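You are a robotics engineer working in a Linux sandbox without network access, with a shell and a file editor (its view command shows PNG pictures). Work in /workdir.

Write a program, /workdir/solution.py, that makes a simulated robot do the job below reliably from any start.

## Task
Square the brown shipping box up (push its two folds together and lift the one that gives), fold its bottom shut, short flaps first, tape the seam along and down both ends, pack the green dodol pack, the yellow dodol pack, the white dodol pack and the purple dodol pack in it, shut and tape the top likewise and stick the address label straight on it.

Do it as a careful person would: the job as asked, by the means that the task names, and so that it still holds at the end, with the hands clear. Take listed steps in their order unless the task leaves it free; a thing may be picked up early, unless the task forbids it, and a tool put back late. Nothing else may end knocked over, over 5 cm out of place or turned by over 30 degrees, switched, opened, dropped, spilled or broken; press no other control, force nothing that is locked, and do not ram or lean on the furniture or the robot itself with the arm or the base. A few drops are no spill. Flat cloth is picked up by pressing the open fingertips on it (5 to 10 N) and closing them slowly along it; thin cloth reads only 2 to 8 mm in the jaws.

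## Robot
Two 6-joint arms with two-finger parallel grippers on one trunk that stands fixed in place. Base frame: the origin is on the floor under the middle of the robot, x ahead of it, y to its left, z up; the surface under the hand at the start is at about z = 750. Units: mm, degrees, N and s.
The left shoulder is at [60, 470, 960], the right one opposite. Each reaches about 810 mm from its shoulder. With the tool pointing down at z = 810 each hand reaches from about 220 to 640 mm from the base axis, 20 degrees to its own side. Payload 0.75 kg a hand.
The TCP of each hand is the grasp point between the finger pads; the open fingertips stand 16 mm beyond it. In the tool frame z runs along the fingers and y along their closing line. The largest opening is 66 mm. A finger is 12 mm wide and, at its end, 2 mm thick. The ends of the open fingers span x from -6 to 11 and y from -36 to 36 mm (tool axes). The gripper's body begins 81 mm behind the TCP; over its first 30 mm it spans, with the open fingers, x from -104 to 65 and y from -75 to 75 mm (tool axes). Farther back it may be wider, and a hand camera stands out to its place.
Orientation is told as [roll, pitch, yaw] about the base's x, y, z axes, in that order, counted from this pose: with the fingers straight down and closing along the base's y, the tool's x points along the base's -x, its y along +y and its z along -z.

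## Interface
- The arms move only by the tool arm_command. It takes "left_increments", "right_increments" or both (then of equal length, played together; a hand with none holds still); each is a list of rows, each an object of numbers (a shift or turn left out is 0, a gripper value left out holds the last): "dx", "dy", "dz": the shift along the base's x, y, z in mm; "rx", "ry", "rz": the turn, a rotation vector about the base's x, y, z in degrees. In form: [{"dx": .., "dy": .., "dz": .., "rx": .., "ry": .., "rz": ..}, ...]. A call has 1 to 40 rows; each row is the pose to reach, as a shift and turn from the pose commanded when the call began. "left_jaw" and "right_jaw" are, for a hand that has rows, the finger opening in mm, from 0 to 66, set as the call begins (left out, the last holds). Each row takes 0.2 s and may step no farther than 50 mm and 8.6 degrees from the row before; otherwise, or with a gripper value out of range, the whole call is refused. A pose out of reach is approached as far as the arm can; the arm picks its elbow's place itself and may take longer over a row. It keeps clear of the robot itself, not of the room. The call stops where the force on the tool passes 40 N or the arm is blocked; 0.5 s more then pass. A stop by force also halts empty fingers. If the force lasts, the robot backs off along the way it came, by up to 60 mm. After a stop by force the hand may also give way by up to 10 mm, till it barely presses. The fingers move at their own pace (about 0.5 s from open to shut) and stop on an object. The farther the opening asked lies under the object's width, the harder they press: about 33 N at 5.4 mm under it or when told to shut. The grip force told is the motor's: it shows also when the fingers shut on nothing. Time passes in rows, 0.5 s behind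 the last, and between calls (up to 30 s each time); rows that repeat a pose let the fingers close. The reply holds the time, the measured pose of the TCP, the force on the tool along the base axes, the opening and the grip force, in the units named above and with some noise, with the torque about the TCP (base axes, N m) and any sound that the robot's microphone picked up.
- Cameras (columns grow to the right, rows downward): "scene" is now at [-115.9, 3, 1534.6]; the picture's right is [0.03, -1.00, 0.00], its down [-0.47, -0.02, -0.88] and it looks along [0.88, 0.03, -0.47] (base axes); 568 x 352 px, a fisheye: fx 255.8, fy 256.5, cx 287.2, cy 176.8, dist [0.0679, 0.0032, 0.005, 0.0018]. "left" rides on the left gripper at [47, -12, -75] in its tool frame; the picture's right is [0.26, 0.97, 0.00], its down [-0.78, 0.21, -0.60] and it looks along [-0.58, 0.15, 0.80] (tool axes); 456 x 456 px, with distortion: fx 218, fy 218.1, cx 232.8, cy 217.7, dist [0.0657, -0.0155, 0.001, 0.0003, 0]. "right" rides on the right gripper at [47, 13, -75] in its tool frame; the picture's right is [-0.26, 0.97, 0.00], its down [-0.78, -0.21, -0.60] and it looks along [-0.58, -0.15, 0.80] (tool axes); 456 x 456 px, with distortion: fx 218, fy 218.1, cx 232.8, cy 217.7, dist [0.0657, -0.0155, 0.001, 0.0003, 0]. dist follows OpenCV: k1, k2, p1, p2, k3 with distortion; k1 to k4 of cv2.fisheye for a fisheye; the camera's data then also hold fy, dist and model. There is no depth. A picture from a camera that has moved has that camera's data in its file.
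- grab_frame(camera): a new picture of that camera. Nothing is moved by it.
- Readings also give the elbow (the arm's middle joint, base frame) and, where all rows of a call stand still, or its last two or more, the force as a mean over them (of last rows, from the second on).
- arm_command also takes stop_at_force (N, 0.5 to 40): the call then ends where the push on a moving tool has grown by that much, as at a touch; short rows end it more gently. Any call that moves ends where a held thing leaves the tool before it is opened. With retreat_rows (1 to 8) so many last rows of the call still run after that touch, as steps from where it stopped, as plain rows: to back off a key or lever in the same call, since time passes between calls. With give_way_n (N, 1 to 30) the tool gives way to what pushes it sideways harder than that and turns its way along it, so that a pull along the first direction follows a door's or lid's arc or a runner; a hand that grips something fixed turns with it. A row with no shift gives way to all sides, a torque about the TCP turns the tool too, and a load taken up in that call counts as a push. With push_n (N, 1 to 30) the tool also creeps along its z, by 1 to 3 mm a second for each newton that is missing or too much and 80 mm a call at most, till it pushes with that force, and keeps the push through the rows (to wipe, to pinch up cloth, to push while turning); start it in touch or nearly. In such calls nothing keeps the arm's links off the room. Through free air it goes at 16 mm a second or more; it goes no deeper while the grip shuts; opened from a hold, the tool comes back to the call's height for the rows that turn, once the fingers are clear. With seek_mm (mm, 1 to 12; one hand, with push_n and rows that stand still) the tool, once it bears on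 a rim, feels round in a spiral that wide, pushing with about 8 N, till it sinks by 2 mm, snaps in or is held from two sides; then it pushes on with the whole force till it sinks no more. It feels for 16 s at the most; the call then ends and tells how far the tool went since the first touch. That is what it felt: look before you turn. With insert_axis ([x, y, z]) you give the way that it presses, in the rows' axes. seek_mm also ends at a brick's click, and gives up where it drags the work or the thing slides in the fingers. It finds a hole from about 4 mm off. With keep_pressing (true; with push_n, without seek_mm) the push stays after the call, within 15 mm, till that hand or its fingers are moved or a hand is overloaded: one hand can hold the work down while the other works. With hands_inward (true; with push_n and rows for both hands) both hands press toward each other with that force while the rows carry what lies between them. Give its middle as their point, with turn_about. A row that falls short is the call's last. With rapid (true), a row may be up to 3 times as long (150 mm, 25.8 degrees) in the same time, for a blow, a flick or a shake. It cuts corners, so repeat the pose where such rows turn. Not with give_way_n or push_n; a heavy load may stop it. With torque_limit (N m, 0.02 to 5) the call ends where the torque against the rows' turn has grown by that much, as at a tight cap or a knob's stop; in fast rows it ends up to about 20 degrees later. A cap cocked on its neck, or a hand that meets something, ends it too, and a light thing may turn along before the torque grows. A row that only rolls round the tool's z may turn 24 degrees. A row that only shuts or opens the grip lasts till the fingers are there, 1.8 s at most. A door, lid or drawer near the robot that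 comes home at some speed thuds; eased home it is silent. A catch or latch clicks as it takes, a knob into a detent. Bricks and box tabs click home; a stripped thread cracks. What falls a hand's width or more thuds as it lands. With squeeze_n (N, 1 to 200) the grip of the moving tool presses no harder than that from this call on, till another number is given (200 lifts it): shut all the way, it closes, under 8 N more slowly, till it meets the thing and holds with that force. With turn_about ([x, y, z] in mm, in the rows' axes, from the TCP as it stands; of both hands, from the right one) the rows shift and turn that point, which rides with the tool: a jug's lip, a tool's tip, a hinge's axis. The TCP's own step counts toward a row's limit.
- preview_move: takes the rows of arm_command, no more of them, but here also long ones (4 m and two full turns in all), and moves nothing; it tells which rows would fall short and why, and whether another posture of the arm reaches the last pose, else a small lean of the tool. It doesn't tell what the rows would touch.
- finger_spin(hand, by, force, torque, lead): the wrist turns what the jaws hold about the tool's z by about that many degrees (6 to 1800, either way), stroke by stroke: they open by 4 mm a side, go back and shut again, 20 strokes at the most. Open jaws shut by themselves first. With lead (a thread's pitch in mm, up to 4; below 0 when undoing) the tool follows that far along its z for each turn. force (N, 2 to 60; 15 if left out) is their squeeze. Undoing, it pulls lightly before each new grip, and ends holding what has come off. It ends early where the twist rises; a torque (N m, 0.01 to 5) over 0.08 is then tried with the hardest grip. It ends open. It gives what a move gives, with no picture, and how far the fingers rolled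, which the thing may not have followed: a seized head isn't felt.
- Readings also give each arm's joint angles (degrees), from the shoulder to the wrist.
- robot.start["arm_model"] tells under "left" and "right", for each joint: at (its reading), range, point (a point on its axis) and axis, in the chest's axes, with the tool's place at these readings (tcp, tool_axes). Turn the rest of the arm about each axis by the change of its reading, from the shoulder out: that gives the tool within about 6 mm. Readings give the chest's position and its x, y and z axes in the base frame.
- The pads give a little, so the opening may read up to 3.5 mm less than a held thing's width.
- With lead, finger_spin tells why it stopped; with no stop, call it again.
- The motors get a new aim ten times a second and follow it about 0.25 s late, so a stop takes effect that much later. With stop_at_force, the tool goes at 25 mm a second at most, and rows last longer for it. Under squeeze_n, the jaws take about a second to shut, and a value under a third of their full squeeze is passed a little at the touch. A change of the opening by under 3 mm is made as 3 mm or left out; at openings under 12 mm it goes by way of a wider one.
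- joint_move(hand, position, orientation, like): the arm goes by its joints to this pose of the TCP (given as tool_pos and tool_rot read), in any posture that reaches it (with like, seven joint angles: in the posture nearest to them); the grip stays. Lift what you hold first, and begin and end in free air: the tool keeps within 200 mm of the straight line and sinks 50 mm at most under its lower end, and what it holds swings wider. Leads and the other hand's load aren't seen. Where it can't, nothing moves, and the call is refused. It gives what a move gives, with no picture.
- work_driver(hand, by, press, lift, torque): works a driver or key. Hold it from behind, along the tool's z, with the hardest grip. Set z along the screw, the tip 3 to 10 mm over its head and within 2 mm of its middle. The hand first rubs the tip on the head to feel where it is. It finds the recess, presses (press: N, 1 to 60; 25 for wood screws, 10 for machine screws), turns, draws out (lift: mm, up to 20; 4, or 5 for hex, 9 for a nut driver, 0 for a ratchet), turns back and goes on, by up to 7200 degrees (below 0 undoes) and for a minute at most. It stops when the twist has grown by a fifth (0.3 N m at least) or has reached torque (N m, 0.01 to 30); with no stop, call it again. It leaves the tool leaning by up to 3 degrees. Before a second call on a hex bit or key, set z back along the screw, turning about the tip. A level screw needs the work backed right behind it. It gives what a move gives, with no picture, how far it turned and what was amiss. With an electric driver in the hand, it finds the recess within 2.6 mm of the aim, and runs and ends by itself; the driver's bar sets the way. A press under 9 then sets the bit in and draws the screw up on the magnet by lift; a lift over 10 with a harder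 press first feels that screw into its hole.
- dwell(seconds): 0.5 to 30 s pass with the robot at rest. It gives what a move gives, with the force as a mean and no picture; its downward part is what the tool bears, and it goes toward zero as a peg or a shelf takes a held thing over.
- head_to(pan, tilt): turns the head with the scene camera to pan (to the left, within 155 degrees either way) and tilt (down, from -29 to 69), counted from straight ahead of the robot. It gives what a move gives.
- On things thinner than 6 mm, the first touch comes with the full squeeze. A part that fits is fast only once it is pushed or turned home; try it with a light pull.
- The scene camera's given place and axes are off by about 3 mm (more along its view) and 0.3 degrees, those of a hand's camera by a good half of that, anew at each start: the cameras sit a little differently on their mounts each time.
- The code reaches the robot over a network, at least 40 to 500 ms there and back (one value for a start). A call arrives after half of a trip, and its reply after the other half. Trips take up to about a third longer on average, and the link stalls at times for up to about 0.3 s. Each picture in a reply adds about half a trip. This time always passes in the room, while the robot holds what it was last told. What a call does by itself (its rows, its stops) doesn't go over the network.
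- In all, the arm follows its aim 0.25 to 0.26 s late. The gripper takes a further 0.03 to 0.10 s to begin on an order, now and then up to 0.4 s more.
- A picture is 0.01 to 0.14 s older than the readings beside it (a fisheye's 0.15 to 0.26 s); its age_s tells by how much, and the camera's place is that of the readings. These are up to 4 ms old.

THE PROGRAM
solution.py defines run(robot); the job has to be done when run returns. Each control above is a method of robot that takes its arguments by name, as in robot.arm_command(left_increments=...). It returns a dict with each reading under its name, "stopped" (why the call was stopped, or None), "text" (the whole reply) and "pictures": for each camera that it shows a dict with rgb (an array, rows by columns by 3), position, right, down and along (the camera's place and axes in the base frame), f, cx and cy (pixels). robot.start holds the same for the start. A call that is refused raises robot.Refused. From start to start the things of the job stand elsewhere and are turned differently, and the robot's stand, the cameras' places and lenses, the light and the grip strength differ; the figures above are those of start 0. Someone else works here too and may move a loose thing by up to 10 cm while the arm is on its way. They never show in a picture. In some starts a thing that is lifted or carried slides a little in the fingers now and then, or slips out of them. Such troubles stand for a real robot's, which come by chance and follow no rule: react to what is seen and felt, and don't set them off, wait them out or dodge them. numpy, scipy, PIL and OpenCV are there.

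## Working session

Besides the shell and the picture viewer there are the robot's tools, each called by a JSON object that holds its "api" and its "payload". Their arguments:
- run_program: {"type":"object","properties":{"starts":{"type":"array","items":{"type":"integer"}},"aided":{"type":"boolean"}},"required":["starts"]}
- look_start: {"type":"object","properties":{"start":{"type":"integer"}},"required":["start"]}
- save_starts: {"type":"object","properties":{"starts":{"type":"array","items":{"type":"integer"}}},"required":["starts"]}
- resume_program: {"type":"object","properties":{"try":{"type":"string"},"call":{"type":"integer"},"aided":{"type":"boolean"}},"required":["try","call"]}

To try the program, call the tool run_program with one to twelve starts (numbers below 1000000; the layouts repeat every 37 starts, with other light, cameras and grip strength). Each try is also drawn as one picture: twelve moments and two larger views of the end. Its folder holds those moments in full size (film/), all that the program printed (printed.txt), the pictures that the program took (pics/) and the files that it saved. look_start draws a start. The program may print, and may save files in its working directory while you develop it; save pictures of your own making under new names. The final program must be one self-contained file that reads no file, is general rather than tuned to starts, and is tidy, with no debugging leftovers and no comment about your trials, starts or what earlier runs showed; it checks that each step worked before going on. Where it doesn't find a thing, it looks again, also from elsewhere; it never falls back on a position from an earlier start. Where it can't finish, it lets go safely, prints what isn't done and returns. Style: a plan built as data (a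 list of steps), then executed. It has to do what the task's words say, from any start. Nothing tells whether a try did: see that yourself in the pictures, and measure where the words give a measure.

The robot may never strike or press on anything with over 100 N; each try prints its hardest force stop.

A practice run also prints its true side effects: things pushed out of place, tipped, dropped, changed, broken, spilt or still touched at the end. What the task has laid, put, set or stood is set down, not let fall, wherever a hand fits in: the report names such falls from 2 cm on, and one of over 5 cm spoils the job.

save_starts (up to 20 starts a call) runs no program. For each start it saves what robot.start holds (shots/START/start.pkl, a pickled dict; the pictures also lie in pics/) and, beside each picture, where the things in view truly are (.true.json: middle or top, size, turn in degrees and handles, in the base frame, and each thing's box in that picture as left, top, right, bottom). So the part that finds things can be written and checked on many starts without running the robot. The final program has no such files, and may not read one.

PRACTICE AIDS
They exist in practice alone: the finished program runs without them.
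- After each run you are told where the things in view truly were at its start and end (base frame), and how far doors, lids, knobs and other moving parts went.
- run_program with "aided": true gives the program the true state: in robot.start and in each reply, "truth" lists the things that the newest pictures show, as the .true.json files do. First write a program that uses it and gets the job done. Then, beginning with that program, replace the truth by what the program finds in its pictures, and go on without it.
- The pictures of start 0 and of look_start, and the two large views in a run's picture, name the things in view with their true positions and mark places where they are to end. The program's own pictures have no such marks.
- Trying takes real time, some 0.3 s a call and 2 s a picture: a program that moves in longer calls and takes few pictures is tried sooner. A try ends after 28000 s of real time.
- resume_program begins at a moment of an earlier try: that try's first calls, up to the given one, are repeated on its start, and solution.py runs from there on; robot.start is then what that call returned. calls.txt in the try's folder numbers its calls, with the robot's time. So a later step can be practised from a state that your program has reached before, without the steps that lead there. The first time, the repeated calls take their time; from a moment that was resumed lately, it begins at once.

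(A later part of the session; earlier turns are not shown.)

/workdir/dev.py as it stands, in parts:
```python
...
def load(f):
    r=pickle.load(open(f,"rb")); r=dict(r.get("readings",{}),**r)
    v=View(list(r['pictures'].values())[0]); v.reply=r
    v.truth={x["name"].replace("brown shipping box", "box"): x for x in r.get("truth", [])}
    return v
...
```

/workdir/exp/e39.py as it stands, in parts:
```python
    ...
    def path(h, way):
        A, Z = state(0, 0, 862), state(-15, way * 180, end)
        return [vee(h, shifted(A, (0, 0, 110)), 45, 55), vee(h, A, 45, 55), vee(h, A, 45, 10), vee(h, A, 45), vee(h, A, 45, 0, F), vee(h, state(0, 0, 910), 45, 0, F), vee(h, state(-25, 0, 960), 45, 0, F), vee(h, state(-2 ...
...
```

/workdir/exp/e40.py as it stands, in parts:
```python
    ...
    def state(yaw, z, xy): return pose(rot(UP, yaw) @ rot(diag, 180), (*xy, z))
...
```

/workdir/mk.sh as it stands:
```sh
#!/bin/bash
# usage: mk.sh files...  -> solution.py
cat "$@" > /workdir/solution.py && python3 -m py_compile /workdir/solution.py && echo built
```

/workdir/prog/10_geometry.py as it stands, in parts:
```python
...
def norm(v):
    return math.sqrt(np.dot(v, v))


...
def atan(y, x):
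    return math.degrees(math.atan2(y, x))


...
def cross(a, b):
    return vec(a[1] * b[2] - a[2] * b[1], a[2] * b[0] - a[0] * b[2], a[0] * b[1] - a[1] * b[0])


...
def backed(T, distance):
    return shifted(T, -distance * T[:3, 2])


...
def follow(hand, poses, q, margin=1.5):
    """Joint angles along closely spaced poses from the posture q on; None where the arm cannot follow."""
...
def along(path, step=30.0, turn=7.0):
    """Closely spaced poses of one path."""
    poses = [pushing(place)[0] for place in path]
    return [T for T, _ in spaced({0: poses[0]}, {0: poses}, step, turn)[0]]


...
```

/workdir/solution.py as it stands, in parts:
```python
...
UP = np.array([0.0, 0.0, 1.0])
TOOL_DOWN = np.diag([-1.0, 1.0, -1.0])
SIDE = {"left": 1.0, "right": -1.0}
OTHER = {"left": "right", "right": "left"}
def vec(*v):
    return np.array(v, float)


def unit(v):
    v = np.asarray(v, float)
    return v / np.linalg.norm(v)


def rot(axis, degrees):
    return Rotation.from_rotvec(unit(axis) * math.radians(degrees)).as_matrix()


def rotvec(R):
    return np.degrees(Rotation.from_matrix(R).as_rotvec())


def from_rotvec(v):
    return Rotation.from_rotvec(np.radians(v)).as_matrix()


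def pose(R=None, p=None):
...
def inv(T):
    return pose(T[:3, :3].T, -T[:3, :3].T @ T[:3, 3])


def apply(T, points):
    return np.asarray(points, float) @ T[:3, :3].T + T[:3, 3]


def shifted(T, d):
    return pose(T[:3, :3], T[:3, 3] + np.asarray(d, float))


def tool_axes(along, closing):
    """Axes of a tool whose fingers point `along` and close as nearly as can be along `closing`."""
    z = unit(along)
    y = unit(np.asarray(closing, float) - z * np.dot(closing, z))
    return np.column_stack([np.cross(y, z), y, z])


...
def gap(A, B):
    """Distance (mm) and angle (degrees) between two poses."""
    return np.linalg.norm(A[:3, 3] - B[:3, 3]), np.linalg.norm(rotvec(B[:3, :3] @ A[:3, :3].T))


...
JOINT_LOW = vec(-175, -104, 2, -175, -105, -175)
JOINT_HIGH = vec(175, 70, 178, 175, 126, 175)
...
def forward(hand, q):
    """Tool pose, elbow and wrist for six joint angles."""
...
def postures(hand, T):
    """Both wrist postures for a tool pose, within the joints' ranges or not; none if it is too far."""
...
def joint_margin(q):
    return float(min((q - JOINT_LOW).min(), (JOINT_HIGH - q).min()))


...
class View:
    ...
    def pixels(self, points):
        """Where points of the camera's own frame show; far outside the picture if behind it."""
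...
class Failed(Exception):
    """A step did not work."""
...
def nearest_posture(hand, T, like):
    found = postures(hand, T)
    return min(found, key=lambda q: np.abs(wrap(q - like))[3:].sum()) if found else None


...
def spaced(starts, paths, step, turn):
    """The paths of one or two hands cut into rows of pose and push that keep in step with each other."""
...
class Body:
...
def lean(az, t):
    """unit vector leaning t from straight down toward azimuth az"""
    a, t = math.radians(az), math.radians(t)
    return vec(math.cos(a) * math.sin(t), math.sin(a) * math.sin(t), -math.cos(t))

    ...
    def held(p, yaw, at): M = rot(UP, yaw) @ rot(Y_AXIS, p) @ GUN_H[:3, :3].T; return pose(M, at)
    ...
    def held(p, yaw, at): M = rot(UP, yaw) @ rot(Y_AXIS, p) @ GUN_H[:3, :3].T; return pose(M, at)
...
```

View /workdir/v/a.png

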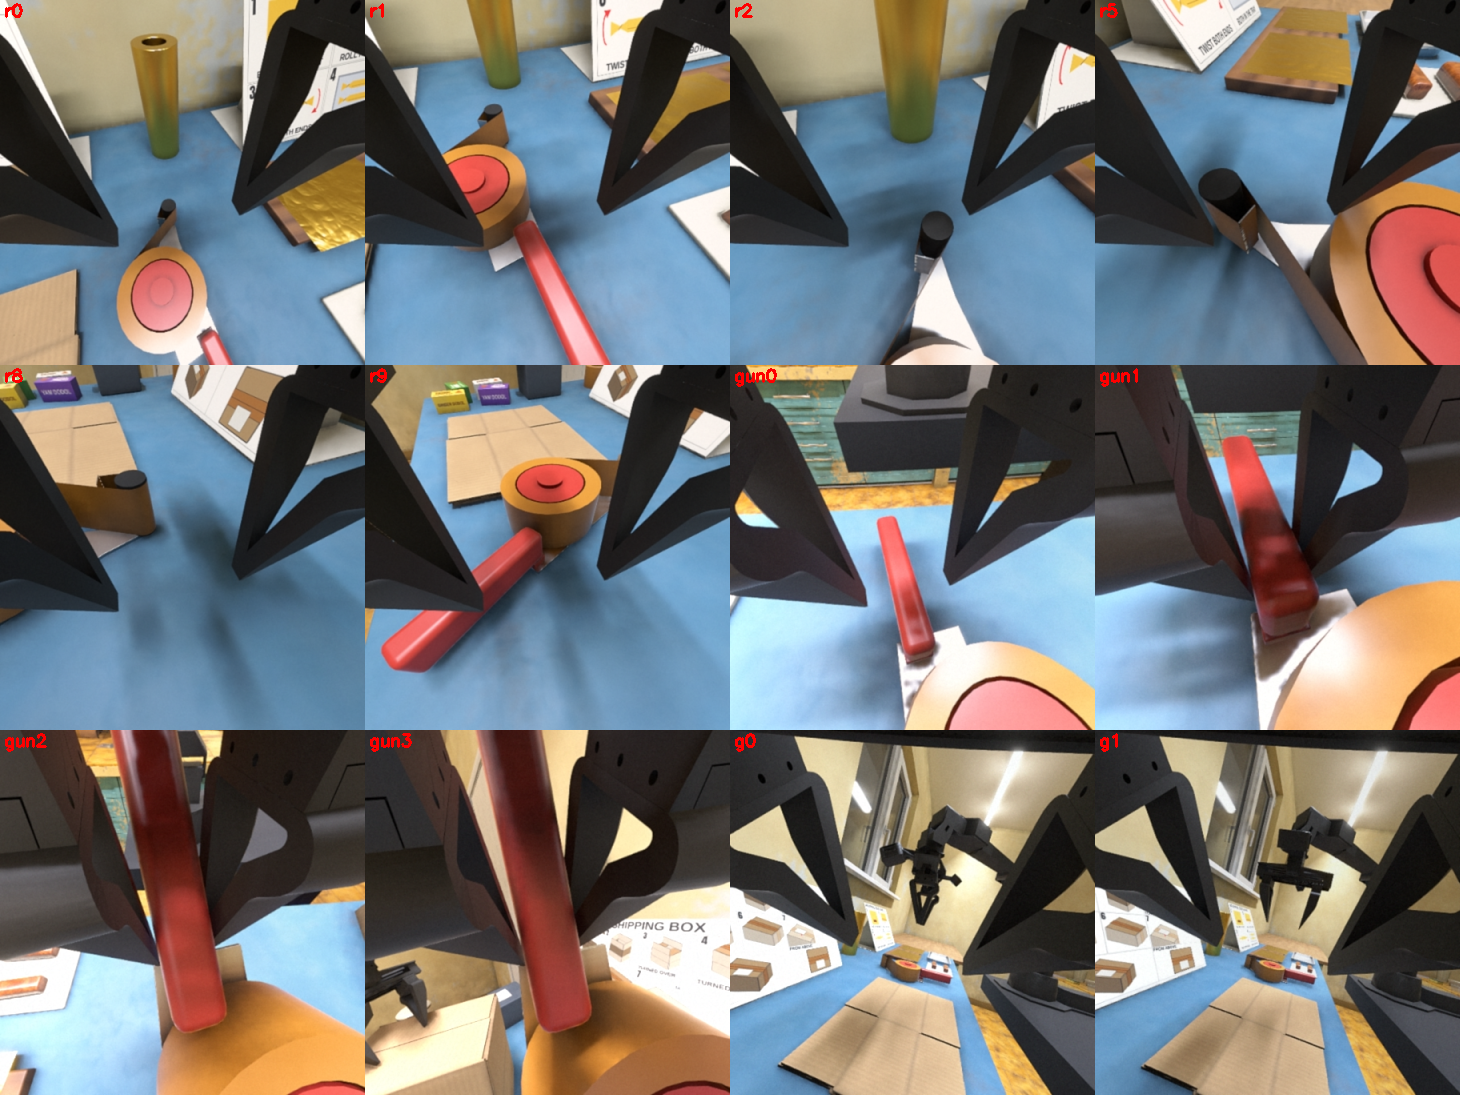

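```bash
cd /workdir && cat > prog/20_shapes.py <<'EOF'
# ---------------------------------------------------------------- shapes of the things and of the robot

class Solids:
    """Blocks and cylinders (round about their own z), each with middle, axes, half sizes and colour."""

    def __init__(self, middles, axes, sizes, colours, rounds=None):
        self.middles, self.axes = np.reshape(middles, (-1, 3)), np.reshape(axes, (-1, 3, 3))
        self.sizes, self.colours = np.reshape(sizes, (-1, 3)), list(colours)
        self.rounds = np.zeros(len(self.colours), bool) if rounds is None else np.array(rounds, bool)

    def __add__(self, other):
        return Solids(np.r_[self.middles, other.middles], np.r_[self.axes, other.axes], np.r_[self.sizes, other.sizes],
                      self.colours + other.colours, np.r_[self.rounds, other.rounds])

    def __getitem__(self, index):
        return Solids(self.middles[index], self.axes[index], self.sizes[index], np.array(self.colours)[index],
                      self.rounds[index])

    def at(self, T):
        return Solids(apply(T, self.middles), T[:3, :3] @ self.axes, self.sizes, self.colours, self.rounds)

    def grown(self, by):
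        return Solids(self.middles, self.axes, self.sizes + by, self.colours, self.rounds)

    def place(self, index, local):
        """Points given as fractions of the half sizes of the solids `index`."""
        return self.middles[index] + np.einsum("nij,nj->ni", self.axes[index], local * self.sizes[index])

    def points(self, pitch=16.0):
        """Points all over the surfaces."""
        index, local = [], []
        for i, size in enumerate(self.sizes):
            grid = np.array(list(itertools.product(*(np.linspace(-1, 1, math.ceil(2 * s / pitch) + 1) for s in size))))
            grid = grid[np.abs(grid).max(1) == 1]
            if self.rounds[i]:
                grid[:, :2] /= np.maximum(np.hypot(grid[:, 0], grid[:, 1]), 1)[:, None]
            index += [i] * len(grid)
            local.append(grid)
        return self.place(index, np.concatenate(local))

    def distance(self, points):
        """From each point to the nearest solid; below zero inside."""
        local = np.abs((points - self.middles[:, None]) @ self.axes)
        local[self.rounds, :, 0] = np.hypot(local[self.rounds, :, 0], local[self.rounds, :, 1])
        local[self.rounds, :, 1] = 0
        d = local - self.sizes[:, None]
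        return (np.sqrt((np.maximum(d, 0) ** 2).sum(-1)) + np.minimum(d.max(-1), 0)).min(0, initial=np.inf)

    def clearance(self, points, enough=60.0):
        """The least distance of any of the points, counted up to `enough`."""
        low, high = points.min(0) - enough, points.max(0) + enough
        extent = np.einsum("pij,pj->pi", np.abs(self.axes), self.sizes)
        near = ((self.middles + extent > low) & (self.middles - extent < high)).all(1)
        return min(enough, self[near].distance(points).min()) if near.any() else enough

    def hits(self, origin, rays):
        """How far each ray goes till it meets each solid (rays by solids); infinite where it misses."""
        o = ((origin - self.middles)[:, None] @ self.axes)
        d = rays @ self.axes
        d[np.abs(d) < 1e-9] = 1e-9
        a, b = (-self.sizes[:, None] - o) / d, (self.sizes[:, None] - o) / d
        near, far = np.minimum(a, b).max(-1), np.maximum(a, b).min(-1)
        for i in np.flatnonzero(self.rounds):
            slope, half = (d[i, :, :2] ** 2).sum(1), d[i, :, :2] @ o[i, 0, :2]
            root = half ** 2 - slope * (o[i, 0, :2] @ o[i, 0, :2] - self.sizes[i, 0] ** 2)
            near[i] = np.where(root > 0, np.maximum(near[i], (-half - np.sqrt(np.abs(root))) / slope), np.inf)
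            far[i] = np.minimum(far[i], (-half + np.sqrt(np.abs(root))) / slope)
        return np.where((near <= far) & (near > 0), near, np.inf).T


def block(colour, low, high):
    return Solids(np.add(low, high) / 2, np.eye(3), np.subtract(high, low) / 2, [colour])


def cylinder(colour, x, y, radius, low, high):
    return Solids((x, y, (low + high) / 2), np.eye(3), (radius, radius, (high - low) / 2), [colour], [True])


def link(start, end, radius):
    axes = tool_axes(end - start, cross(end - start, vec(0.01, 0.02, 1)))
    return Solids((start + end) / 2, axes, (radius, radius, norm(end - start) / 2 + radius / 2), ["robot"], [True])


NOTHING = Solids([], [], [], [])
BENCH_Z = 750.0
ROOM = (block("bench", (220, -1500, 700), (1200, 900, BENCH_Z)) + block("wall", (770, -1500, 700), (1200, 900, 1600))
        + block("robot", (-300, -620, 700), (165, 620, 840)))

# The hand, in the tool's frame. Its fingers taper to a thin tip.
TIP = vec(3.5, 0, 16)
HAND_BODY = (block("robot", (-30, -75, -105), (15, 75, -75)) + block("robot", (30, -34, -97), (65, 34, -68))
             + block("robot", (-104, -25, -140), (-40, 25, -90)) + block("robot", (-40, -35, -215), (35, 35, -105)))
HAND_BODY_POINTS = HAND_BODY.points()
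FINGER_LEVELS = (16, 8, 0, -10, -20, -30, -42, -55, -68)
CAMERA_IN_TOOL = {hand: pose(tool_axes(vec(-0.58, 0.15 * s, 0.8), vec(-0.78, 0.21 * s, -0.6)), (47, -12.5 * s, -75))
                  for hand, s in SIDE.items()}


def finger_section(z):
    """Least x, greatest x and thickness of a finger at this z of the tool."""
    return (np.interp(-z, (-16, 52), (-4, -32)), np.interp(-z, (-16, 52), (11, 31)),
            np.interp(-z, (-16, 30, 55), (2, 20, 25)))


def hand_points(opening):
    fingers = [(x, s * (opening / 2 + y), z) for z in FINGER_LEVELS for low, high, thick in [finger_section(z)]
               for x in np.linspace(low, high, 2 if z > 0 else 4) for y in (0, thick) for s in (-1, 1)]
    return np.r_[fingers, HAND_BODY_POINTS]


def hand_solids(opening):
    solids = HAND_BODY
    for outer, inner in zip(FINGER_LEVELS, FINGER_LEVELS[1:]):
        low, high, thick = finger_section(inner)
        solids = (solids + block("robot", (low, opening / 2, inner), (high, opening / 2 + thick, outer))
                  + block("robot", (low, -opening / 2 - thick, inner), (high, -opening / 2, outer)))
    return solids


# The box: four walls and eight flaps. Walls 0 and 2 are the long ones.
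LENGTH, WIDTH, BOARD, FLAP, SLOT = 220.0, 160.0, 3.5, 81.0, 3.0
HALF_HEIGHT = vec(48, 44, 48, 44)
BOTTOM, TOP = 0, 1
LONG, SHORT = [0, 2], [1, 3]


def box_solids(square, flaps):
    """The box in its own frame: x along the long walls, z toward the top.

    `square` is 90 when it is squared up; flaps[end][wall] is 0 for a flap in line with its wall, 90 for a shut one.
    """
    across, outward = vec(-cos(square), sin(square), 0), vec(sin(square), cos(square), 0)
    normal = np.array([-Y, -outward, Y, outward])
    middle = np.array([-across * WIDTH, -X * LENGTH, across * WIDTH, X * LENGTH]) / 2 + normal * BOARD / 2
    lengthwise, up = np.array([X, across, X, across]), np.tile(UP, (4, 1))
    half, thin = vec(LENGTH, WIDTH, LENGTH, WIDTH) / 2, np.full(4, BOARD / 2)
    middles, axes, sizes = [middle], [np.stack([lengthwise, up, normal], -1)], [np.c_[half, HALF_HEIGHT, thin]]
    for end, sign in ((BOTTOM, -1), (TOP, 1)):
        t = np.radians(flaps[end])[:, None]
        out = sign * up * np.cos(t) - normal * np.sin(t)
        middles.append(middle + sign * up * HALF_HEIGHT[:, None] + out * FLAP / 2)
        axes.append(np.stack([lengthwise, out, normal * np.cos(t) + sign * up * np.sin(t)], -1))
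        sizes.append(np.c_[half - SLOT, np.full(4, FLAP / 2), thin])
    return Solids(np.concatenate(middles), np.concatenate(axes), np.concatenate(sizes), ["card"] * 12)


# A pack, the feeder and the gun have their frames on the bench under their middles; x is along the long side of a
# pack, into the feeder from its label's side, and toward the gun's roller.
PACK_SIZE = vec(85, 48, 36)
PACK_COLOURS = ("green", "yellow", "white", "purple")
FEEDER = block("slate", (-59, -60, 0), (59, 60, 74.5))
LABEL = block("white", (-45, -30, -0.2), (45, 30, 0.2))
LABEL_ON_FEEDER = pose(None, (-37, 0, 75))
GUN = (cylinder("red", 35.5, 8, 36, 5, 55) + cylinder("tape", 35.5, 8, 54.5, 5, 53)
       + block("red", (-153, -28.8, 11), (-22, -7.2, 47)) + cylinder("black", 141, -50, 11, 4, 55)
       + block("steel", (-38, -38, 0), (130, 0, 3)) + block("steel", (85, -38, 0), (130, -22, 53)))
ROLLER = vec(141, -50, 29)


def pack_solids(colour):
    return block(colour, PACK_SIZE * (-0.5, -0.5, 0), PACK_SIZE * (0.5, 0.5, 1))


EOF
cat > prog/30_arms.py <<'EOF'
# ---------------------------------------------------------------- moving soft arms accurately

SAG = vec(1.0, 0.19, 0.10, 0.7, 0.4, 1.5)
FRICTION = vec(0.19, 0.62, 0.25, 0.24, 0.33, 0.30)
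FRICTION_PER_LOAD = vec(0, 0.07, 0.11, 0, 0, 0)
ROW_KEYS = ("dx", "dy", "dz", "rx", "ry", "rz")
REST = vec(-10, -15, 85, 0, 95, 0)
NO_LOAD = (0.0, np.zeros(3))
WIDE_OPEN = 66.0


def joint_torques(hand, q, load, push, tip):
    """What each joint bears (N m) with a held `load` (kg, middle) while the tool's point `tip` pushes."""
    T, elbow, wrist = forward(hand, q)
    s, shoulder = -SIDE[hand], SHOULDER[hand]
    pitch, forearm = rot(UP, s * q[0])[:, 1], unit(wrist - elbow)
    axes = np.array([s * UP, pitch, pitch, s * forearm, rot(forearm, s * q[3]) @ pitch, s * T[:3, 2]])
    origins = np.array([shoulder, shoulder, elbow, wrist, wrist, wrist])
    torques, weight = np.zeros(6), -9.81 * UP
    for force, at, joints in ((0.8 * weight, shoulder + 0.75 * (elbow - shoulder), 2),
                              (0.75 * weight, elbow + 0.55 * (wrist - elbow), 3),
                              (0.9 * weight, apply(T, (-8, 0, -120)), 6),
                              (load[0] * weight, apply(T, load[1]), 6), (-push, apply(T, tip), 6)):
        torques[:joints] += (axes[:joints] * np.cross((at - origins[:joints]) / 1000, force)).sum(1)
    return torques


class Arm:
    """One arm: its calibration, what it holds, what it was last told and the joint angles it truly has."""

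    def __init__(self, hand, reply):
        self.hand = hand
        self.offsets, self.mount = np.zeros(6), np.eye(4)
        self.load, self.held = NO_LOAD, None
        self.push, self.tip = np.zeros(3), TIP
        self.heading, self.bias = np.zeros(6), np.zeros((2, 6))
        self.read(reply)
        self.told, self.aim_q = self.read_T, self.q

    def read(self, reply):
        R = Rotation.from_euler("xyz", reply[self.hand + "_tool_rot"], degrees=True).as_matrix()
        self.read_T = pose(R @ TOOL_DOWN, reply[self.hand + "_tool_pos"])
        joints = np.delete(np.array(reply[self.hand + "_joint angles"], float), 2)
        solved = nearest_posture(self.hand, self.read_T, joints)
        self.read_q = solved if solved is not None and np.abs(solved - joints).max() < 1.5 else joints
        self.opening = reply[self.hand + "_gripper_width"]

    @property
    def q(self):
        return self.read_q + self.offsets

    @property
    def T(self):
        return forward(self.hand, self.q)[0]

    @property
    def aim(self):
        return forward(self.hand, self.aim_q)[0]

    def solids(self, q=None):
        T, elbow, wrist = forward(self.hand, self.q if q is None else q)
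        return hand_solids(self.opening).at(T) + link(elbow, wrist, 32) + link(SHOULDER[self.hand], elbow, 36)

    def points(self):
        """Points of the hand and of what it holds, in the tool's frame."""
        return np.r_[hand_points(self.opening), self.held.points() if self.held else np.zeros((0, 3))]

    def order(self, q, push):
        """The pose to tell the robot so that the joints come to rest at q, sag and friction allowed for."""
        self.heading = np.clip(self.heading + 2.5 * (q - self.aim_q), -1, 1)
        self.aim_q, self.push = q, push
        torques = joint_torques(self.hand, q, self.load, push, self.tip)
        told = q - self.offsets - SAG * torques + self.heading * (FRICTION + FRICTION_PER_LOAD * np.abs(torques))
        told += (self.bias[0] * (1 - self.heading) + self.bias[1] * (1 + self.heading)) / 2
        return forward(self.hand, np.clip(told, JOINT_LOW - (0, 0, 3, 0, 0, 0) + 0.5, JOINT_HIGH - 0.5))[0]


def least_clearance(hand, course, points, obstacles, needed=-math.inf):
    """How near the points of a hand, and its forearm, come to the obstacles; gives up once below `needed`."""
    least = math.inf
    for q in course:
        T, elbow, wrist = forward(hand, q)
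        least = min(least, obstacles.clearance(apply(T, points)),
                    obstacles.clearance(np.linspace(elbow, wrist, 12), 90) - 32)
        if least < needed:
            break
    return least


def joint_line(hand, a, b):
    """Closely spaced joint angles from one posture to another."""
    turn = np.abs(b - a)
    steps = max(turn @ vec(11, 10, 8, 3.5, 3.5, 1.5) / 45, turn[3:].sum() / 9, 1)
    return list(np.linspace(a, b, math.ceil(steps) + 1)[1:])


def ways_out(hand, q, points, obstacles, margin):
    """Straight moves from a posture into free air that come no nearer to anything; the shortest first."""
    T, nearest = forward(hand, q)[0], least_clearance(hand, [q], points, obstacles)
    found = [[]] if nearest >= margin else []
    home = unit((SHOULDER[hand] - T[:3, 3]) * (1, 1, 0))
    for back, up, homeward in ((0, 50, 0), (50, 0, 0), (0, 0, 60), (40, 60, 0), (0, 120, 0), (110, 0, 0), (0, 100, 70),
                               (0, 200, 0), (0, 180, 140)):
        course = follow(hand, along([T, shifted(backed(T, back), UP * up + home * homeward)], 15), q)
        if (course and least_clearance(hand, course[-1:], points, obstacles) >= margin
                and least_clearance(hand, course, points, obstacles) >= min(nearest, margin) - 2):
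            found.append(course)
    return found


def free_course(hand, start, goal, points, obstacles, margin):
    """Joint angles that lead from one posture to another clear of the obstacles, or None."""
    outs, ins = (ways_out(hand, q, points, obstacles, margin) for q in (start, goal))
    pairs = sorted(itertools.product(range(len(outs)), range(len(ins))), key=sum)
    rng = np.random.default_rng(0)
    tries = [(i, j, None) for i, j in pairs[:12]] + [(i, j, REST) for i, j in pairs[:6]]
    tries += [(i, j, None) for i, j in pairs[12:]]
    tries += [(*pairs[rng.integers(len(pairs))], (start + goal) / 2 + rng.normal((-10, -15, 0, 0, 0, 0), 25))
              for _ in range(150 if pairs else 0)]
    for i, j, via in tries:
        if via is not None and joint_margin(via) < 3:
            continue
        stops = [([start] + outs[i])[-1]] + ([] if via is None else [via]) + [([goal] + ins[j])[-1]]
        middle = [q for a, b in zip(stops, stops[1:]) for q in joint_line(hand, a, b)]
        if least_clearance(hand, middle[1::2] + middle[::2], points, obstacles, margin - 1) >= margin - 1:
            return outs[i] + middle + ([goal] + ins[j])[-2::-1]
    return None


class Body:
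    """Both arms, moved in true coordinates."""

    def __init__(self, robot):
        self.robot, self.reply = robot, robot.start
        self.arms = {hand: Arm(hand, robot.start) for hand in SIDE}
        self.sounds = []

    def __getitem__(self, hand):
        return self.arms[hand]

    def call(self, name, **arguments):
        try:
            self.reply = getattr(self.robot, name)(**arguments)
        except self.robot.Refused as refusal:
            raise Failed(f"the robot refused a move: {refusal}") from None
        for arm in self.arms.values():
            arm.read(self.reply)
        self.sounds += [line for line in self.reply["text"].split("\n") if "heard" in line]
        return self.reply["stopped"]

    def wait(self, seconds):
        self.call("dwell", seconds=seconds)

    def send(self, told, jaws=None, **options):
        """Plays told poses. After a stop the arms take their place as their aim, and the move counts as failed."""
        rows = spaced({h: self[h].told for h in told}, told, 48, 8.3)
        for k in range(0, len(next(iter(rows.values()))), 40):
            arguments = dict(options, **{h + "_jaw": float(opening) for h, opening in (jaws or {}).items()})
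            for hand, places in rows.items():
                A, poses = self[hand].told, [T for T, _ in places[k:k + 40]]
                arguments[hand + "_increments"] = [
                    dict(zip(ROW_KEYS, map(float, np.r_[B[:3, 3] - A[:3, 3], rotvec(B[:3, :3] @ A[:3, :3].T)])))
                    for B in poses]
                self[hand].told = poses[-1]
            stopped = self.call("arm_command", **arguments)
            if stopped:
                for hand in rows:
                    self.swing(hand, self[hand].q)
                raise Failed(f"a move was stopped: {stopped}")

    def go(self, paths, jaws=None, step=36.0, turn=7.0, hold=0, **options):
        """Moves one or both hands along straight lines through the given places."""
        rows = spaced({h: (self[h].aim, self[h].push) for h in paths}, paths, step, turn)
        rows = {h: places + places[-1:] * hold for h, places in rows.items()}
        solved = {h: follow(h, [T for T, _ in places], self[h].aim_q, 1) for h, places in rows.items()}
        for hand, course in solved.items():
            if course is None:
                raise Failed(f"the {hand} hand cannot follow a path to {rows[hand][-1][0][:3, 3].round()}")
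        self.send({h: [self[h].order(q, push) for q, (_, push) in zip(solved[h], rows[h])] for h in rows},
                  jaws, **options)

    def move(self, hand, *places, jaw=None, **options):
        self.go({hand: list(places)}, None if jaw is None else {hand: jaw}, **options)

    def grip(self, hand, opening, squeeze=200):
        self.send({hand: [self[hand].told] * 2}, {hand: opening}, squeeze_n=squeeze)
        return self[hand].opening

    def swing(self, hand, q):
        """Goes by the joints; this also makes the told pose known exactly."""
        arm = self[hand]
        arm.aim_q = arm.q
        arm.told = arm.order(q, np.zeros(3))
        angles = Rotation.from_matrix(arm.told[:3, :3] @ TOOL_DOWN).as_euler("xyz", degrees=True)
        return self.call("joint_move", hand=hand, position=arm.told[:3, 3].tolist(), orientation=angles.tolist(),
                         like=np.insert(q, 2, 0).tolist())

    def travel(self, hand, goal, obstacles):
        """Takes a hand through free air to a posture."""
        arm, other = self[hand], self[OTHER[hand]]
        obstacles = obstacles + ROOM + other.solids().grown(8) + (other.held.at(other.T) if other.held else NOTHING)
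        for margin in (25, 12):
            course = free_course(hand, arm.aim_q, goal, arm.points(), obstacles, margin)
            if course:
                break
        else:
            raise Failed(f"no free way for the {hand} hand to {forward(hand, goal)[0][:3, 3].round()}")
        # Rows cannot lead through a straight wrist, so that part goes by the joints, a few steps at a time.
        straight = [min(abs(a[4]), abs(b[4])) < 9 or a[4] * b[4] < 0 for a, b in zip([arm.aim_q] + course, course)]
        for by_joints, part in itertools.groupby(zip(straight, course), key=lambda pair: pair[0]):
            part = [q for _, q in part]
            if not by_joints:
                self.send({hand: [arm.order(q, np.zeros(3)) for q in part]})
            elif any(self.swing(hand, q) for q in part[::-4][::-1]):
                self.swing(hand, arm.q)
                raise Failed(f"the {hand} hand was stopped on its way")
        self.settle(hand)

    def settle(self, *hands):
        """After a move in free air: learns from what error remains, for the moves to come."""
        for hand in hands:
            arm = self[hand]
            if gap(arm.T, arm.aim)[0] > 14 or np.abs(arm.aim_q - arm.q).max() > 25:
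                self.swing(hand, arm.q)
                raise Failed(f"the {hand} hand did not get to its place")
            arm.bias += 0.5 * np.clip(arm.aim_q - arm.q, -0.5, 0.5) * [arm.heading < -0.8, arm.heading > 0.8]


EOF
cat > prog/40_view.py <<'EOF'
# ---------------------------------------------------------------- pictures

class View:
    """A picture with the lens and the pose (camera to base) it was taken with."""

    def __init__(self, picture):
        self.rgb = np.asarray(picture["rgb"])
        axes = np.column_stack([picture["right"], picture["down"], picture["along"]])
        self.T = pose(Rotation.from_matrix(axes).as_matrix(), picture["position"])
        self.f, self.c = vec(picture["f"], picture["fy"]), vec(picture["cx"], picture["cy"])
        self.dist, self.fisheye = np.asarray(picture["dist"], float), picture["model"] == "fisheye"
        self.robot = NOTHING

    def project(self, points):
        """Where points show; far outside the picture if they are behind the camera."""
        x, y, z = np.moveaxis(apply(inv(self.T), points), -1, 0)
        k = self.dist
        if self.fisheye:
            r = np.hypot(x, y) + 1e-9
            t = np.arctan2(r, z)
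            s = t * (1 + k[0] * t ** 2 + k[1] * t ** 4 + k[2] * t ** 6 + k[3] * t ** 8) / r
            u, v = x * s, y * s
        else:
            x, y = x / np.maximum(z, 1e-3), y / np.maximum(z, 1e-3)
            r2 = np.minimum(x * x + y * y, 3.0)
            s = 1 + k[0] * r2 + k[1] * r2 ** 2 + k[4] * r2 ** 3
            u, v = x * s + 2 * k[2] * x * y + k[3] * (r2 + 2 * x * x), y * s + k[2] * (r2 + 2 * y * y) + 2 * k[3] * x * y
        return np.stack([u, v], -1) * self.f + self.c

    def rays(self, pixels):
        """Unit directions, in the base frame, that these pixels look along."""
        K = np.array([[self.f[0], 0, self.c[0]], [0, self.f[1], self.c[1]], [0, 0, 1]])
        undistort = cv2.fisheye.undistortPoints if self.fisheye else cv2.undistortPoints
        xy = undistort(np.reshape(pixels, (-1, 1, 2)).astype(float), K, self.dist).reshape(-1, 2)
        d = np.c_[xy, np.ones(len(xy))] @ self.T[:3, :3].T
        return d / np.linalg.norm(d, axis=1, keepdims=True)

    def within(self, pixels, border=2):
        return ((pixels >= border) & (pixels < np.array(self.rgb.shape[1::-1]) - 1 - border)).all(-1)


def sample(image, pixels):
    """The image's values between its pixels."""
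    flat = np.clip(pixels, -9, 9999).reshape(-1, 2).astype(np.float32)
    grid = np.resize(flat, (len(flat) // 1000 + 1, 1000, 2))
    values = cv2.remap(image, grid[..., 0], grid[..., 1], cv2.INTER_LINEAR, borderMode=cv2.BORDER_REPLICATE)
    return values.reshape((-1,) + image.shape[2:])[:len(flat)].reshape(pixels.shape[:-1] + image.shape[2:])


def camera_pose(hand, eye, target, roll):
    """The tool pose whose camera stands at `eye` and has `target` in the part of its picture free of the fingers."""
    z = unit(target - eye)
    y = unit(cross(z, cross(unit(target - SHOULDER[hand] + 150 * UP), z) + 0.3 * cross(UP, z)))
    R = np.column_stack([cross(y, z), y, z]) @ rot(UP, roll) @ rot(X, -20)
    return pose(R, eye) @ inv(CAMERA_IN_TOOL[hand])


EOF
cat > exp/s1.py <<'EOF'
import pickle
np.set_printoptions(precision=1, suppress=True, linewidth=200)
def truth(r): return {x["name"].replace("brown shipping box", "box"): x for x in r.get("truth", [])}
SHOTS = []
def snap(b, cam, name):
    r = b.robot.grab_frame(camera=cam)
    SHOTS.append(dict(name=name, cam=cam, picture=r["pictures"][cam], truth=truth(r), q={h: b[h].read_q for h in SIDE}, T={h: b[h].read_T for h in SIDE}, opening={h: b[h].opening for h in SIDE}))
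    return truth(r)

def calibration_postures(hand, target, count):
    rng, found = np.random.default_rng(1), []
    for _ in range(600):
        eye = target + lean(rng.uniform(0, 360), 180 - rng.uniform(0, 55)) * rng.uniform(300, 480)
        T = camera_pose(hand, eye, target, rng.uniform(-180, 180))
        for q in postures(hand, T)[:1]:
            points = apply(T, HAND_BODY_POINTS)
            if joint_margin(q) > 8 and q[4] > 20 and abs(q[3]) < 110 and T[2, 3] > 890 and points[:, 2].min() > 890 and 230 < T[0, 3] and points[:, 0].max() < 700: found.append(q)
    chosen = [found[0]]
    weights = vec(2, 2, 2, 1, 1.5, 0.5)
    while len(chosen) < count:
        chosen.append(max(found, key=lambda q: min(norm((q - c) * weights) for c in chosen)))
    print(hand, len(found))
    return sorted(chosen, key=lambda q: q[5])

def look_posture(hand, target, distance):
    best = None
    for tilt in (10, 25, 40):
        for roll in (0, 90, -90, 180):
            home = SHOULDER[hand] - target
            T = camera_pose(hand, target + lean(atan(home[1], home[0]), 180 - tilt) * distance, target, roll)
            for q in postures(hand, T)[:1]:
                if joint_margin(q) > 8 and apply(T, hand_points(66))[:, 2].min() > 850: return q

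def run(robot):
    b = Body(robot)
    low = block("x", (220, -900, 700), (800, 500, 830))
    try:
        b.call("head_to", pan=-12, tilt=52)
        for h in SIDE: b.swing(h, b[h].q)
        for h in SIDE: b.travel(h, REST, low)
        t = snap(b, "scene", "s0")
        C = (np.array(t["box back wall"]["centre"]) + t["box left wall"]["centre"]) / 2 + vec(0, -15, 0)
        for h in SIDE:
            for k, q in enumerate(calibration_postures(h, C, 8)):
                b.travel(h, q, low); snap(b, h, "c%s%d" % (h[0], k))
            for n in (("green dodol pack", "white dodol pack", "address label") if h == "left" else ("red tape gun",)):
                q = look_posture(h, np.array(t[n]["centre"]), 230) if n in t else None
                if q is None: print("no look", n)
                else: b.travel(h, q, low); snap(b, h, n.split()[0])
            b.travel(h, REST, low)
        snap(b, "scene", "s1")
    except Failed as e: print("FAILED", e)
    pickle.dump(SHOTS, open("shots.pkl", "wb"))
    print("t", b.reply["time_s"])
EOF
cat > dry.py <<'EOF'
#!/usr/bin/env python3
# dry.py START [solution.py]: runs the program on a purely kinematic robot with frozen pictures and truth
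import sys,pickle,os,runpy,json,glob,time,numpy as np
S=runpy.run_path(os.path.abspath(sys.argv[2] if len(sys.argv)>2 else '/workdir/solution.py'))
globals().update({k:v for k,v in S.items() if not k.startswith('__')})
r=pickle.load(open('/workdir/shots/%s/start.pkl'%sys.argv[1],'rb'))
r['truth']=[x for f in glob.glob('/workdir/shots/%s/pics/*.true.json'%sys.argv[1]) for x in json.load(open(f))['things']]
class Fake:
    class Refused(Exception): pass
    def __init__(s):
        s.state=dict(r,stopped=None,text=''); s.start=dict(s.state); s.calls=0
        A={h:Arm(h,r) for h in SIDE}
        s.T={h:A[h].read_T for h in SIDE}; s.q={h:A[h].read_q for h in SIDE}
    def out(s,dt):
        s.state['time_s']+=dt; s.calls+=1
        for h in SIDE:
            s.state[h+'_tool_pos']=list(s.T[h][:3,3]); s.state[h+'_tool_rot']=list(Rotation.from_matrix(s.T[h][:3,:3]@TOOL_DOWN).as_euler('xyz',degrees=True)); s.state[h+'_joint angles']=list(np.insert(s.q[h],2,0))
        return dict(s.state)
    def arm_command(s,**a):
        n=0
        for h in SIDE:
            A=s.T[h]
            for row in a.get(h+'_increments',[]):
                s.T[h]=pose(from_rotvec([row[k] for k in('rx','ry','rz')])@A[:3,:3],A[:3,3]+[row[k] for k in('dx','dy','dz')])
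                s.q[h]=nearest_posture(h,s.T[h],s.q[h]); n=len(a[h+'_increments'])
            if h+'_jaw' in a: s.state[h+'_gripper_width']=a[h+'_jaw']
        return s.out(0.7+0.2*n)
    def joint_move(s,hand,position,orientation,like):
        s.T[hand]=pose(Rotation.from_euler('xyz',orientation,degrees=True).as_matrix()@TOOL_DOWN,position); s.q[hand]=nearest_posture(hand,s.T[hand],np.delete(like,2)); return s.out(2)
    def head_to(s,**a): return s.out(1)
    def dwell(s,seconds): return s.out(seconds)
    def grab_frame(s,camera): return dict(r)
os.makedirs('/tmp/dry',exist_ok=True); os.chdir('/tmp/dry')
g=S['run'].__globals__
g['DRY']=True
g['Body'].settle=lambda *a,**k:None
f=Fake(); t=time.time(); S['run'](f); print('dry ok, t %.0f calls %d cpu %.1f'%(f.state['time_s'],f.calls,time.time()-t))
EOF
./mk.sh prog/{00,10,20,30,40}_*.py exp/s1.py && for s in 26 23 20 6; do python3 dry.py $s; done
```

```text
built
left 46
right 271
no look red tape gun
t 197.09999999999994
dry ok, t 197 calls 34 cpu 0.9
left 7
right 324
no look red tape gun
t 176.00000000000003
dry ok, t 176 calls 33 cpu 0.9
left 86
right 202
no look red tape gun
t 176.0
dry ok, t 176 calls 29 cpu 0.9
left 16
right 315
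t 176.8
dry ok, t 177 calls 33 cpu 0.9
```

```bash
cd /workdir && python3 - <<'EOF'
s=open('exp/s1.py').read()
s=s.replace("""        eye = target + lean(rng.uniform(0, 360), 180 - rng.uniform(0, 55)) * rng.uniform(300, 480)
""","""        eye = rng.uniform((200, -120, 950), (600, 420, 1200)) * (1, SIDE[hand], 1)
        if not 290 < norm(eye - target) < 600 or unit(eye - target)[2] < 0.5: continue
""").replace("range(600)","range(1500)")
open('exp/s1.py','w').write(s)
EOF
./mk.sh prog/{00,10,20,30,40}_*.py exp/s1.py && for s in 26 23 20 6; do python3 dry.py $s; done
```

```text
built
left 497
right 594
no look red tape gun
t 190.79999999999998
dry ok, t 191 calls 33 cpu 1.0
left 232
right 531
no look red tape gun
t 187.3
dry ok, t 187 calls 32 cpu 1.0
left 638
right 694
no look red tape gun
t 188.59999999999997
dry ok, t 189 calls 33 cpu 1.1
left 302
right 536
t 178.39999999999998
dry ok, t 178 calls 31 cpu 1.0
```

{"api": "run_program", "payload": {"starts": [0,2,6,9,14,16,19,20,23,28,32,36], "aided": true}}

```text
start 0: the program crashed; ended at 13 s after 6 calls; force stops 0; side effects: none; picture: runs/058_start0/film.png
truly, at the start (base frame, mm): brown shipping box middle [398.0, -185.0, 752.0], turned -73.0 degrees; green dodol pack middle [355.0, 161.0, 768.0], turned -10.0 degrees; brown shipping box inside top [358.0, -198.0, 833.0], turned -73.0 degrees; yellow dodol pack middle [401.0, 51.0, 768.0], turned 33.0 degrees; white dodol pack middle [463.0, 162.0, 768.0], turned 0.0 degrees; purple dodol pack middle [519.0, 53.0, 768.0], turned 5.0 degrees; address label middle [643.0, 88.0, 825.0], turned -78.0 degrees; brown shipping box left wall middle [389.0, -156.0, 758.0], turned to 2.0 degrees (shut 90.0, open 0.0); brown shipping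 box left bottom flap middle [308.0, -182.0, 758.0], turned to 0.0 degrees (shut 90.0, open 0.0); brown shipping box front bottom flap middle [313.0, -212.0, 752.0], turned to 0.0 degrees (shut 90.0, open 0.0); brown shipping box left top flap middle [470.0, -131.0, 758.0], turned to 0.0 degrees (shut 90.0, open 0.0); brown shipping box front top flap middle [483.0, -159.0, 752.0], turned to 0.0 degrees (shut 90.0, open 0.0); brown shipping box back wall middle [446.0, -338.0, 761.0], turned to 178.0 degrees (shut 90.0, open 0.0); brown shipping box back bottom flap middle [361.0, -364.0, 761.0], turned to 0.0 degrees (shut 90.0, open 0.0); brown shipping box back top flap middle [531.0, -311.0, 761.0], turned to 0.0 degrees (shut 90.0, open 0.0)
truly, at the end (base frame, mm): brown shipping box middle [398.0, -185.0, 752.0], turned -73.0 degrees; green dodol pack middle [355.0, 161.0, 768.0], turned -10.0 degrees; brown shipping box inside top [358.0, -198.0, 833.0], turned -73.0 degrees; yellow dodol pack middle [401.0, 51.0, 768.0], turned 33.0 degrees; white dodol pack middle [463.0, 162.0, 768.0], turned 0.0 degrees; purple dodol pack middle [519.0, 53.0, 768.0], turned 5.0 degrees; address label middle [643.0, 88.0, 825.0], turned -78.0 degrees; brown shipping box back bottom flap middle [361.0, -364.0, 761.0], turned to 0.0 degrees (shut 90.0, open 0.0); red tape gun middle [547.0, -539.0, 779.0], turned 17.0 degrees
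truly, parts that move: brown shipping box left wall turns from 90 (shut) to 0 (open) degrees: 2 at the start, 2 to 2 on the way, 2 at the end; brown shipping box left bottom flap turns from 90 (shut) to 0 (open) degrees: 0 at the start, 0 to 0 on the way, 0 at the end; brown shipping box front bottom flap turns from 90 (shut) to 0 (open) degrees: 0 at the start, 0 to 0 on the way, 0 at the end; brown shipping box left top flap turns from 90 (shut) to 0 (open) degrees: 0 at the start, 0 to 0 on the way, 0 at the end; brown shipping box front top flap turns from 90 (shut) to 0 (open) degrees: 0 at the start, 0 to 0 on the way, 0 at the end; brown shipping box back wall turns from 90 (shut) to 0 (open) degrees: 178 at the start, 178 to 178 on the way, 178 at the end; brown shipping box back bottom flap turns from 90 (shut) to 0 (open) degrees: 0 at the start, 0 to 0 on the way, 0 at the end; brown shipping box back top flap turns from 90 (shut) to 0 (open) degrees: 0 at the start, 0 to 0 on the way, 0 at the end
Traceback (most recent call last):
  File "solution.py", line 723, in run
    C = (np.array(t["box back wall"]["centre"]) + t["box left wall"]["centre"]) / 2 + vec(0, -15, 0)
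                  ~^^^^^^^^^^^^^^^^^
KeyError: 'box back wall'

start 2: the program crashed; ended at 17 s after 6 calls; force stops 0; side effects: none; picture: runs/058_start2/film.png
truly, at the start (base frame, mm): brown shipping box middle [440.0, -198.0, 752.0], turned -90.0 degrees; green dodol pack middle [330.0, 92.0, 768.0], turned -3.0 degrees; brown shipping box inside top [398.0, -198.0, 833.0], turned -90.0 degrees; yellow dodol pack middle [297.0, -28.0, 768.0], turned 76.0 degrees; white dodol pack middle [474.0, 119.0, 768.0], turned 170.0 degrees; purple dodol pack middle [420.0, -30.0, 768.0], turned 162.0 degrees; address label middle [563.0, 57.0, 825.0], turned -90.0 degrees; brown shipping box left bottom flap middle [355.0, -167.0, 758.0], turned to 0.0 degrees (shut 90.0, open 0.0); brown shipping box front bottom flap middle [351.0, -198.0, 752.0], turned to 0.0 degrees (shut 90.0, open 0.0); brown shipping box left wall middle [440.0, -167.0, 758.0], turned to 2.0 degrees (shut 90.0, open 0.0); brown shipping box back bottom flap middle [351.0, -357.0, 761.0], turned to 0.0 degrees (shut 90.0, open 0.0); brown shipping box left top flap middle [525.0, -167.0, 758.0], turned to 0.0 degrees (shut 90.0, open 0.0); brown shipping box back wall middle [440.0, -357.0, 761.0], turned to 178.0 degrees (shut 90.0, open 0.0); brown shipping box front top flap middle [529.0, -198.0, 752.0], turned to 0.0 degrees (shut 90.0, open 0.0); label feeder middle [601.0, 58.0, 787.0], turned -90.0 degrees; brown shipping box back top flap middle [529.0, -357.0, 761.0], turned to 0.0 degrees (shut 90.0, open 0.0)
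truly, at the end (base frame, mm): brown shipping box middle [440.0, -198.0, 752.0], turned -90.0 degrees; green dodol pack middle [330.0, 92.0, 768.0], turned -3.0 degrees; brown shipping box inside top [398.0, -198.0, 833.0], turned -90.0 degrees; yellow dodol pack middle [297.0, -28.0, 768.0], turned 76.0 degrees; white dodol pack middle [474.0, 119.0, 768.0], turned 170.0 degrees; purple dodol pack middle [420.0, -30.0, 768.0], turned 162.0 degrees; address label middle [563.0, 57.0, 825.0], turned -90.0 degrees; red tape gun middle [459.0, -599.0, 779.0], turned 10.0 degrees; brown shipping box back bottom flap middle [351.0, -357.0, 761.0], turned to 0.0 degrees (shut 90.0, open 0.0); brown shipping box back wall middle [440.0, -357.0, 761.0], turned to 178.0 degrees (shut 90.0, open 0.0)
truly, parts that move: brown shipping box left bottom flap turns from 90 (shut) to 0 (open) degrees: 0 at the start, 0 to 0 on the way, 0 at the end; brown shipping box front bottom flap turns from 90 (shut) to 0 (open) degrees: 0 at the start, 0 to 0 on the way, 0 at the end; brown shipping box left wall turns from 90 (shut) to 0 (open) degrees: 2 at the start, 2 to 2 on the way, 2 at the end; brown shipping box back bottom flap turns from 90 (shut) to 0 (open) degrees: 0 at the start, 0 to 0 on the way, 0 at the end; brown shipping box left top flap turns from 90 (shut) to 0 (open) degrees: 0 at the start, 0 to 0 on the way, 0 at the end; brown shipping box back wall turns from 90 (shut) to 0 (open) degrees: 178 at the start, 178 to 178 on the way, 178 at the end; brown shipping box front top flap turns from 90 (shut) to 0 (open) degrees: 0 at the start, 0 to 0 on the way, 0 at the end; brown shipping box back top flap turns from 90 (shut) to 0 (open) degrees: 0 at the start,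 0 to 0 on the way, 0 at the end
Traceback (most recent call last):
  File "solution.py", line 723, in run
    C = (np.array(t["box back wall"]["centre"]) + t["box left wall"]["centre"]) / 2 + vec(0, -15, 0)
                                                  ~^^^^^^^^^^^^^^^^^
KeyError: 'box left wall'

start 6: the program crashed; ended at 15 s after 6 calls; force stops 0; side effects: none; picture: runs/058_start6/film.png
truly, at the start (base frame, mm): green dodol pack middle [367.0, 128.0, 768.0], turned -56.0 degrees; brown shipping box inside top [461.0, -202.0, 833.0], turned -121.0 degrees; yellow dodol pack middle [428.0, 13.0, 768.0], turned 108.0 degrees; white dodol pack middle [485.0, 156.0, 768.0], turned 2.0 degrees; purple dodol pack middle [526.0, 27.0, 768.0], turned -49.0 degrees; address label middle [641.0, 118.0, 825.0], turned -105.0 degrees; brown shipping box front bottom flap middle [421.0, -178.0, 752.0], turned to 0.0 degrees (shut 90.0, open 0.0); brown shipping box left bottom flap middle [439.0, -154.0, 758.0], turned to 0.0 degrees (shut 90.0, open 0.0); brown shipping box back bottom flap middle [339.0, -315.0, 761.0], turned to 0.0 degrees (shut 90.0, open 0.0); brown shipping box left wall middle [512.0, -197.0, 758.0], turned to 2.0 degrees (shut 90.0, open 0.0); brown shipping box back wall middle [415.0, -361.0, 761.0], turned to 178.0 degrees (shut 90.0, open 0.0); brown shipping box left top flap middle [585.0, -241.0, 758.0], turned to 0.0 degrees (shut 90.0, open 0.0); brown shipping box front top flap middle [573.0, -268.0, 752.0], turned to 0.0 degrees (shut 90.0, open 0.0); brown shipping box back top flap middle [492.0, -406.0, 761.0], turned to 0.0 degrees (shut 90.0, open 0.0); label feeder middle [677.0, 108.0, 787.0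], turned -105.0 degrees; red tape gun middle [530.0, -559.0, 779.0], turned -2.0 degrees
truly, at the end (base frame, mm): green dodol pack middle [367.0, 128.0, 768.0], turned -56.0 degrees; brown shipping box inside top [461.0, -202.0, 833.0], turned -121.0 degrees; yellow dodol pack middle [428.0, 13.0, 768.0], turned 108.0 degrees; white dodol pack middle [485.0, 156.0, 768.0], turned 2.0 degrees; purple dodol pack middle [526.0, 27.0, 768.0], turned -49.0 degrees; address label middle [641.0, 118.0, 825.0], turned -105.0 degrees; red tape gun middle [530.0, -559.0, 779.0], turned -2.0 degrees; brown shipping box right top flap middle [473.0, -430.0, 755.0], turned to -0.0 degrees (shut 90.0, open 0.0); brown shipping box back top flap middle [492.0, -406.0, 761.0], turned to 0.0 degrees (shut 90.0, open 0.0); brown shipping box back wall middle [415.0, -361.0, 761.0], turned to 178.0 degrees (shut 90.0, open 0.0)
truly, parts that move: brown shipping box front bottom flap turns from 90 (shut) to 0 (open) degrees: 0 at the start, 0 to 0 on the way, 0 at the end; brown shipping box left bottom flap turns from 90 (shut) to 0 (open) degrees: 0 at the start, 0 to 0 on the way, 0 at the end; brown shipping box back bottom flap turns from 90 (shut) to 0 (open) degrees: 0 at the start, 0 to 0 on the way, 0 at the end; brown shipping box left wall turns from 90 (shut) to 0 (open) degrees: 2 at the start, 2 to 2 on the way, 2 at the end; brown shipping box back wall turns from 90 (shut) to 0 (open) degrees: 178 at the start, 178 to 178 on the way, 178 at the end; brown shipping box left top flap turns from 90 (shut) to 0 (open) degrees: 0 at the start, 0 to 0 on the way, 0 at the end; brown shipping box front top flap turns from 90 (shut) to 0 (open) degrees: 0 at the start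, 0 to 0 on the way, 0 at the end; brown shipping box back top flap turns from 90 (shut) to 0 (open) degrees: 0 at the start, 0 to 0 on the way, 0 at the end
Traceback (most recent call last):
  File "solution.py", line 723, in run
    C = (np.array(t["box back wall"]["centre"]) + t["box left wall"]["centre"]) / 2 + vec(0, -15, 0)
                                                  ~^^^^^^^^^^^^^^^^^
KeyError: 'box left wall'

start 9: the program crashed; ended at 14 s after 6 calls; force stops 0; side effects: none; picture: runs/058_start9/film.png
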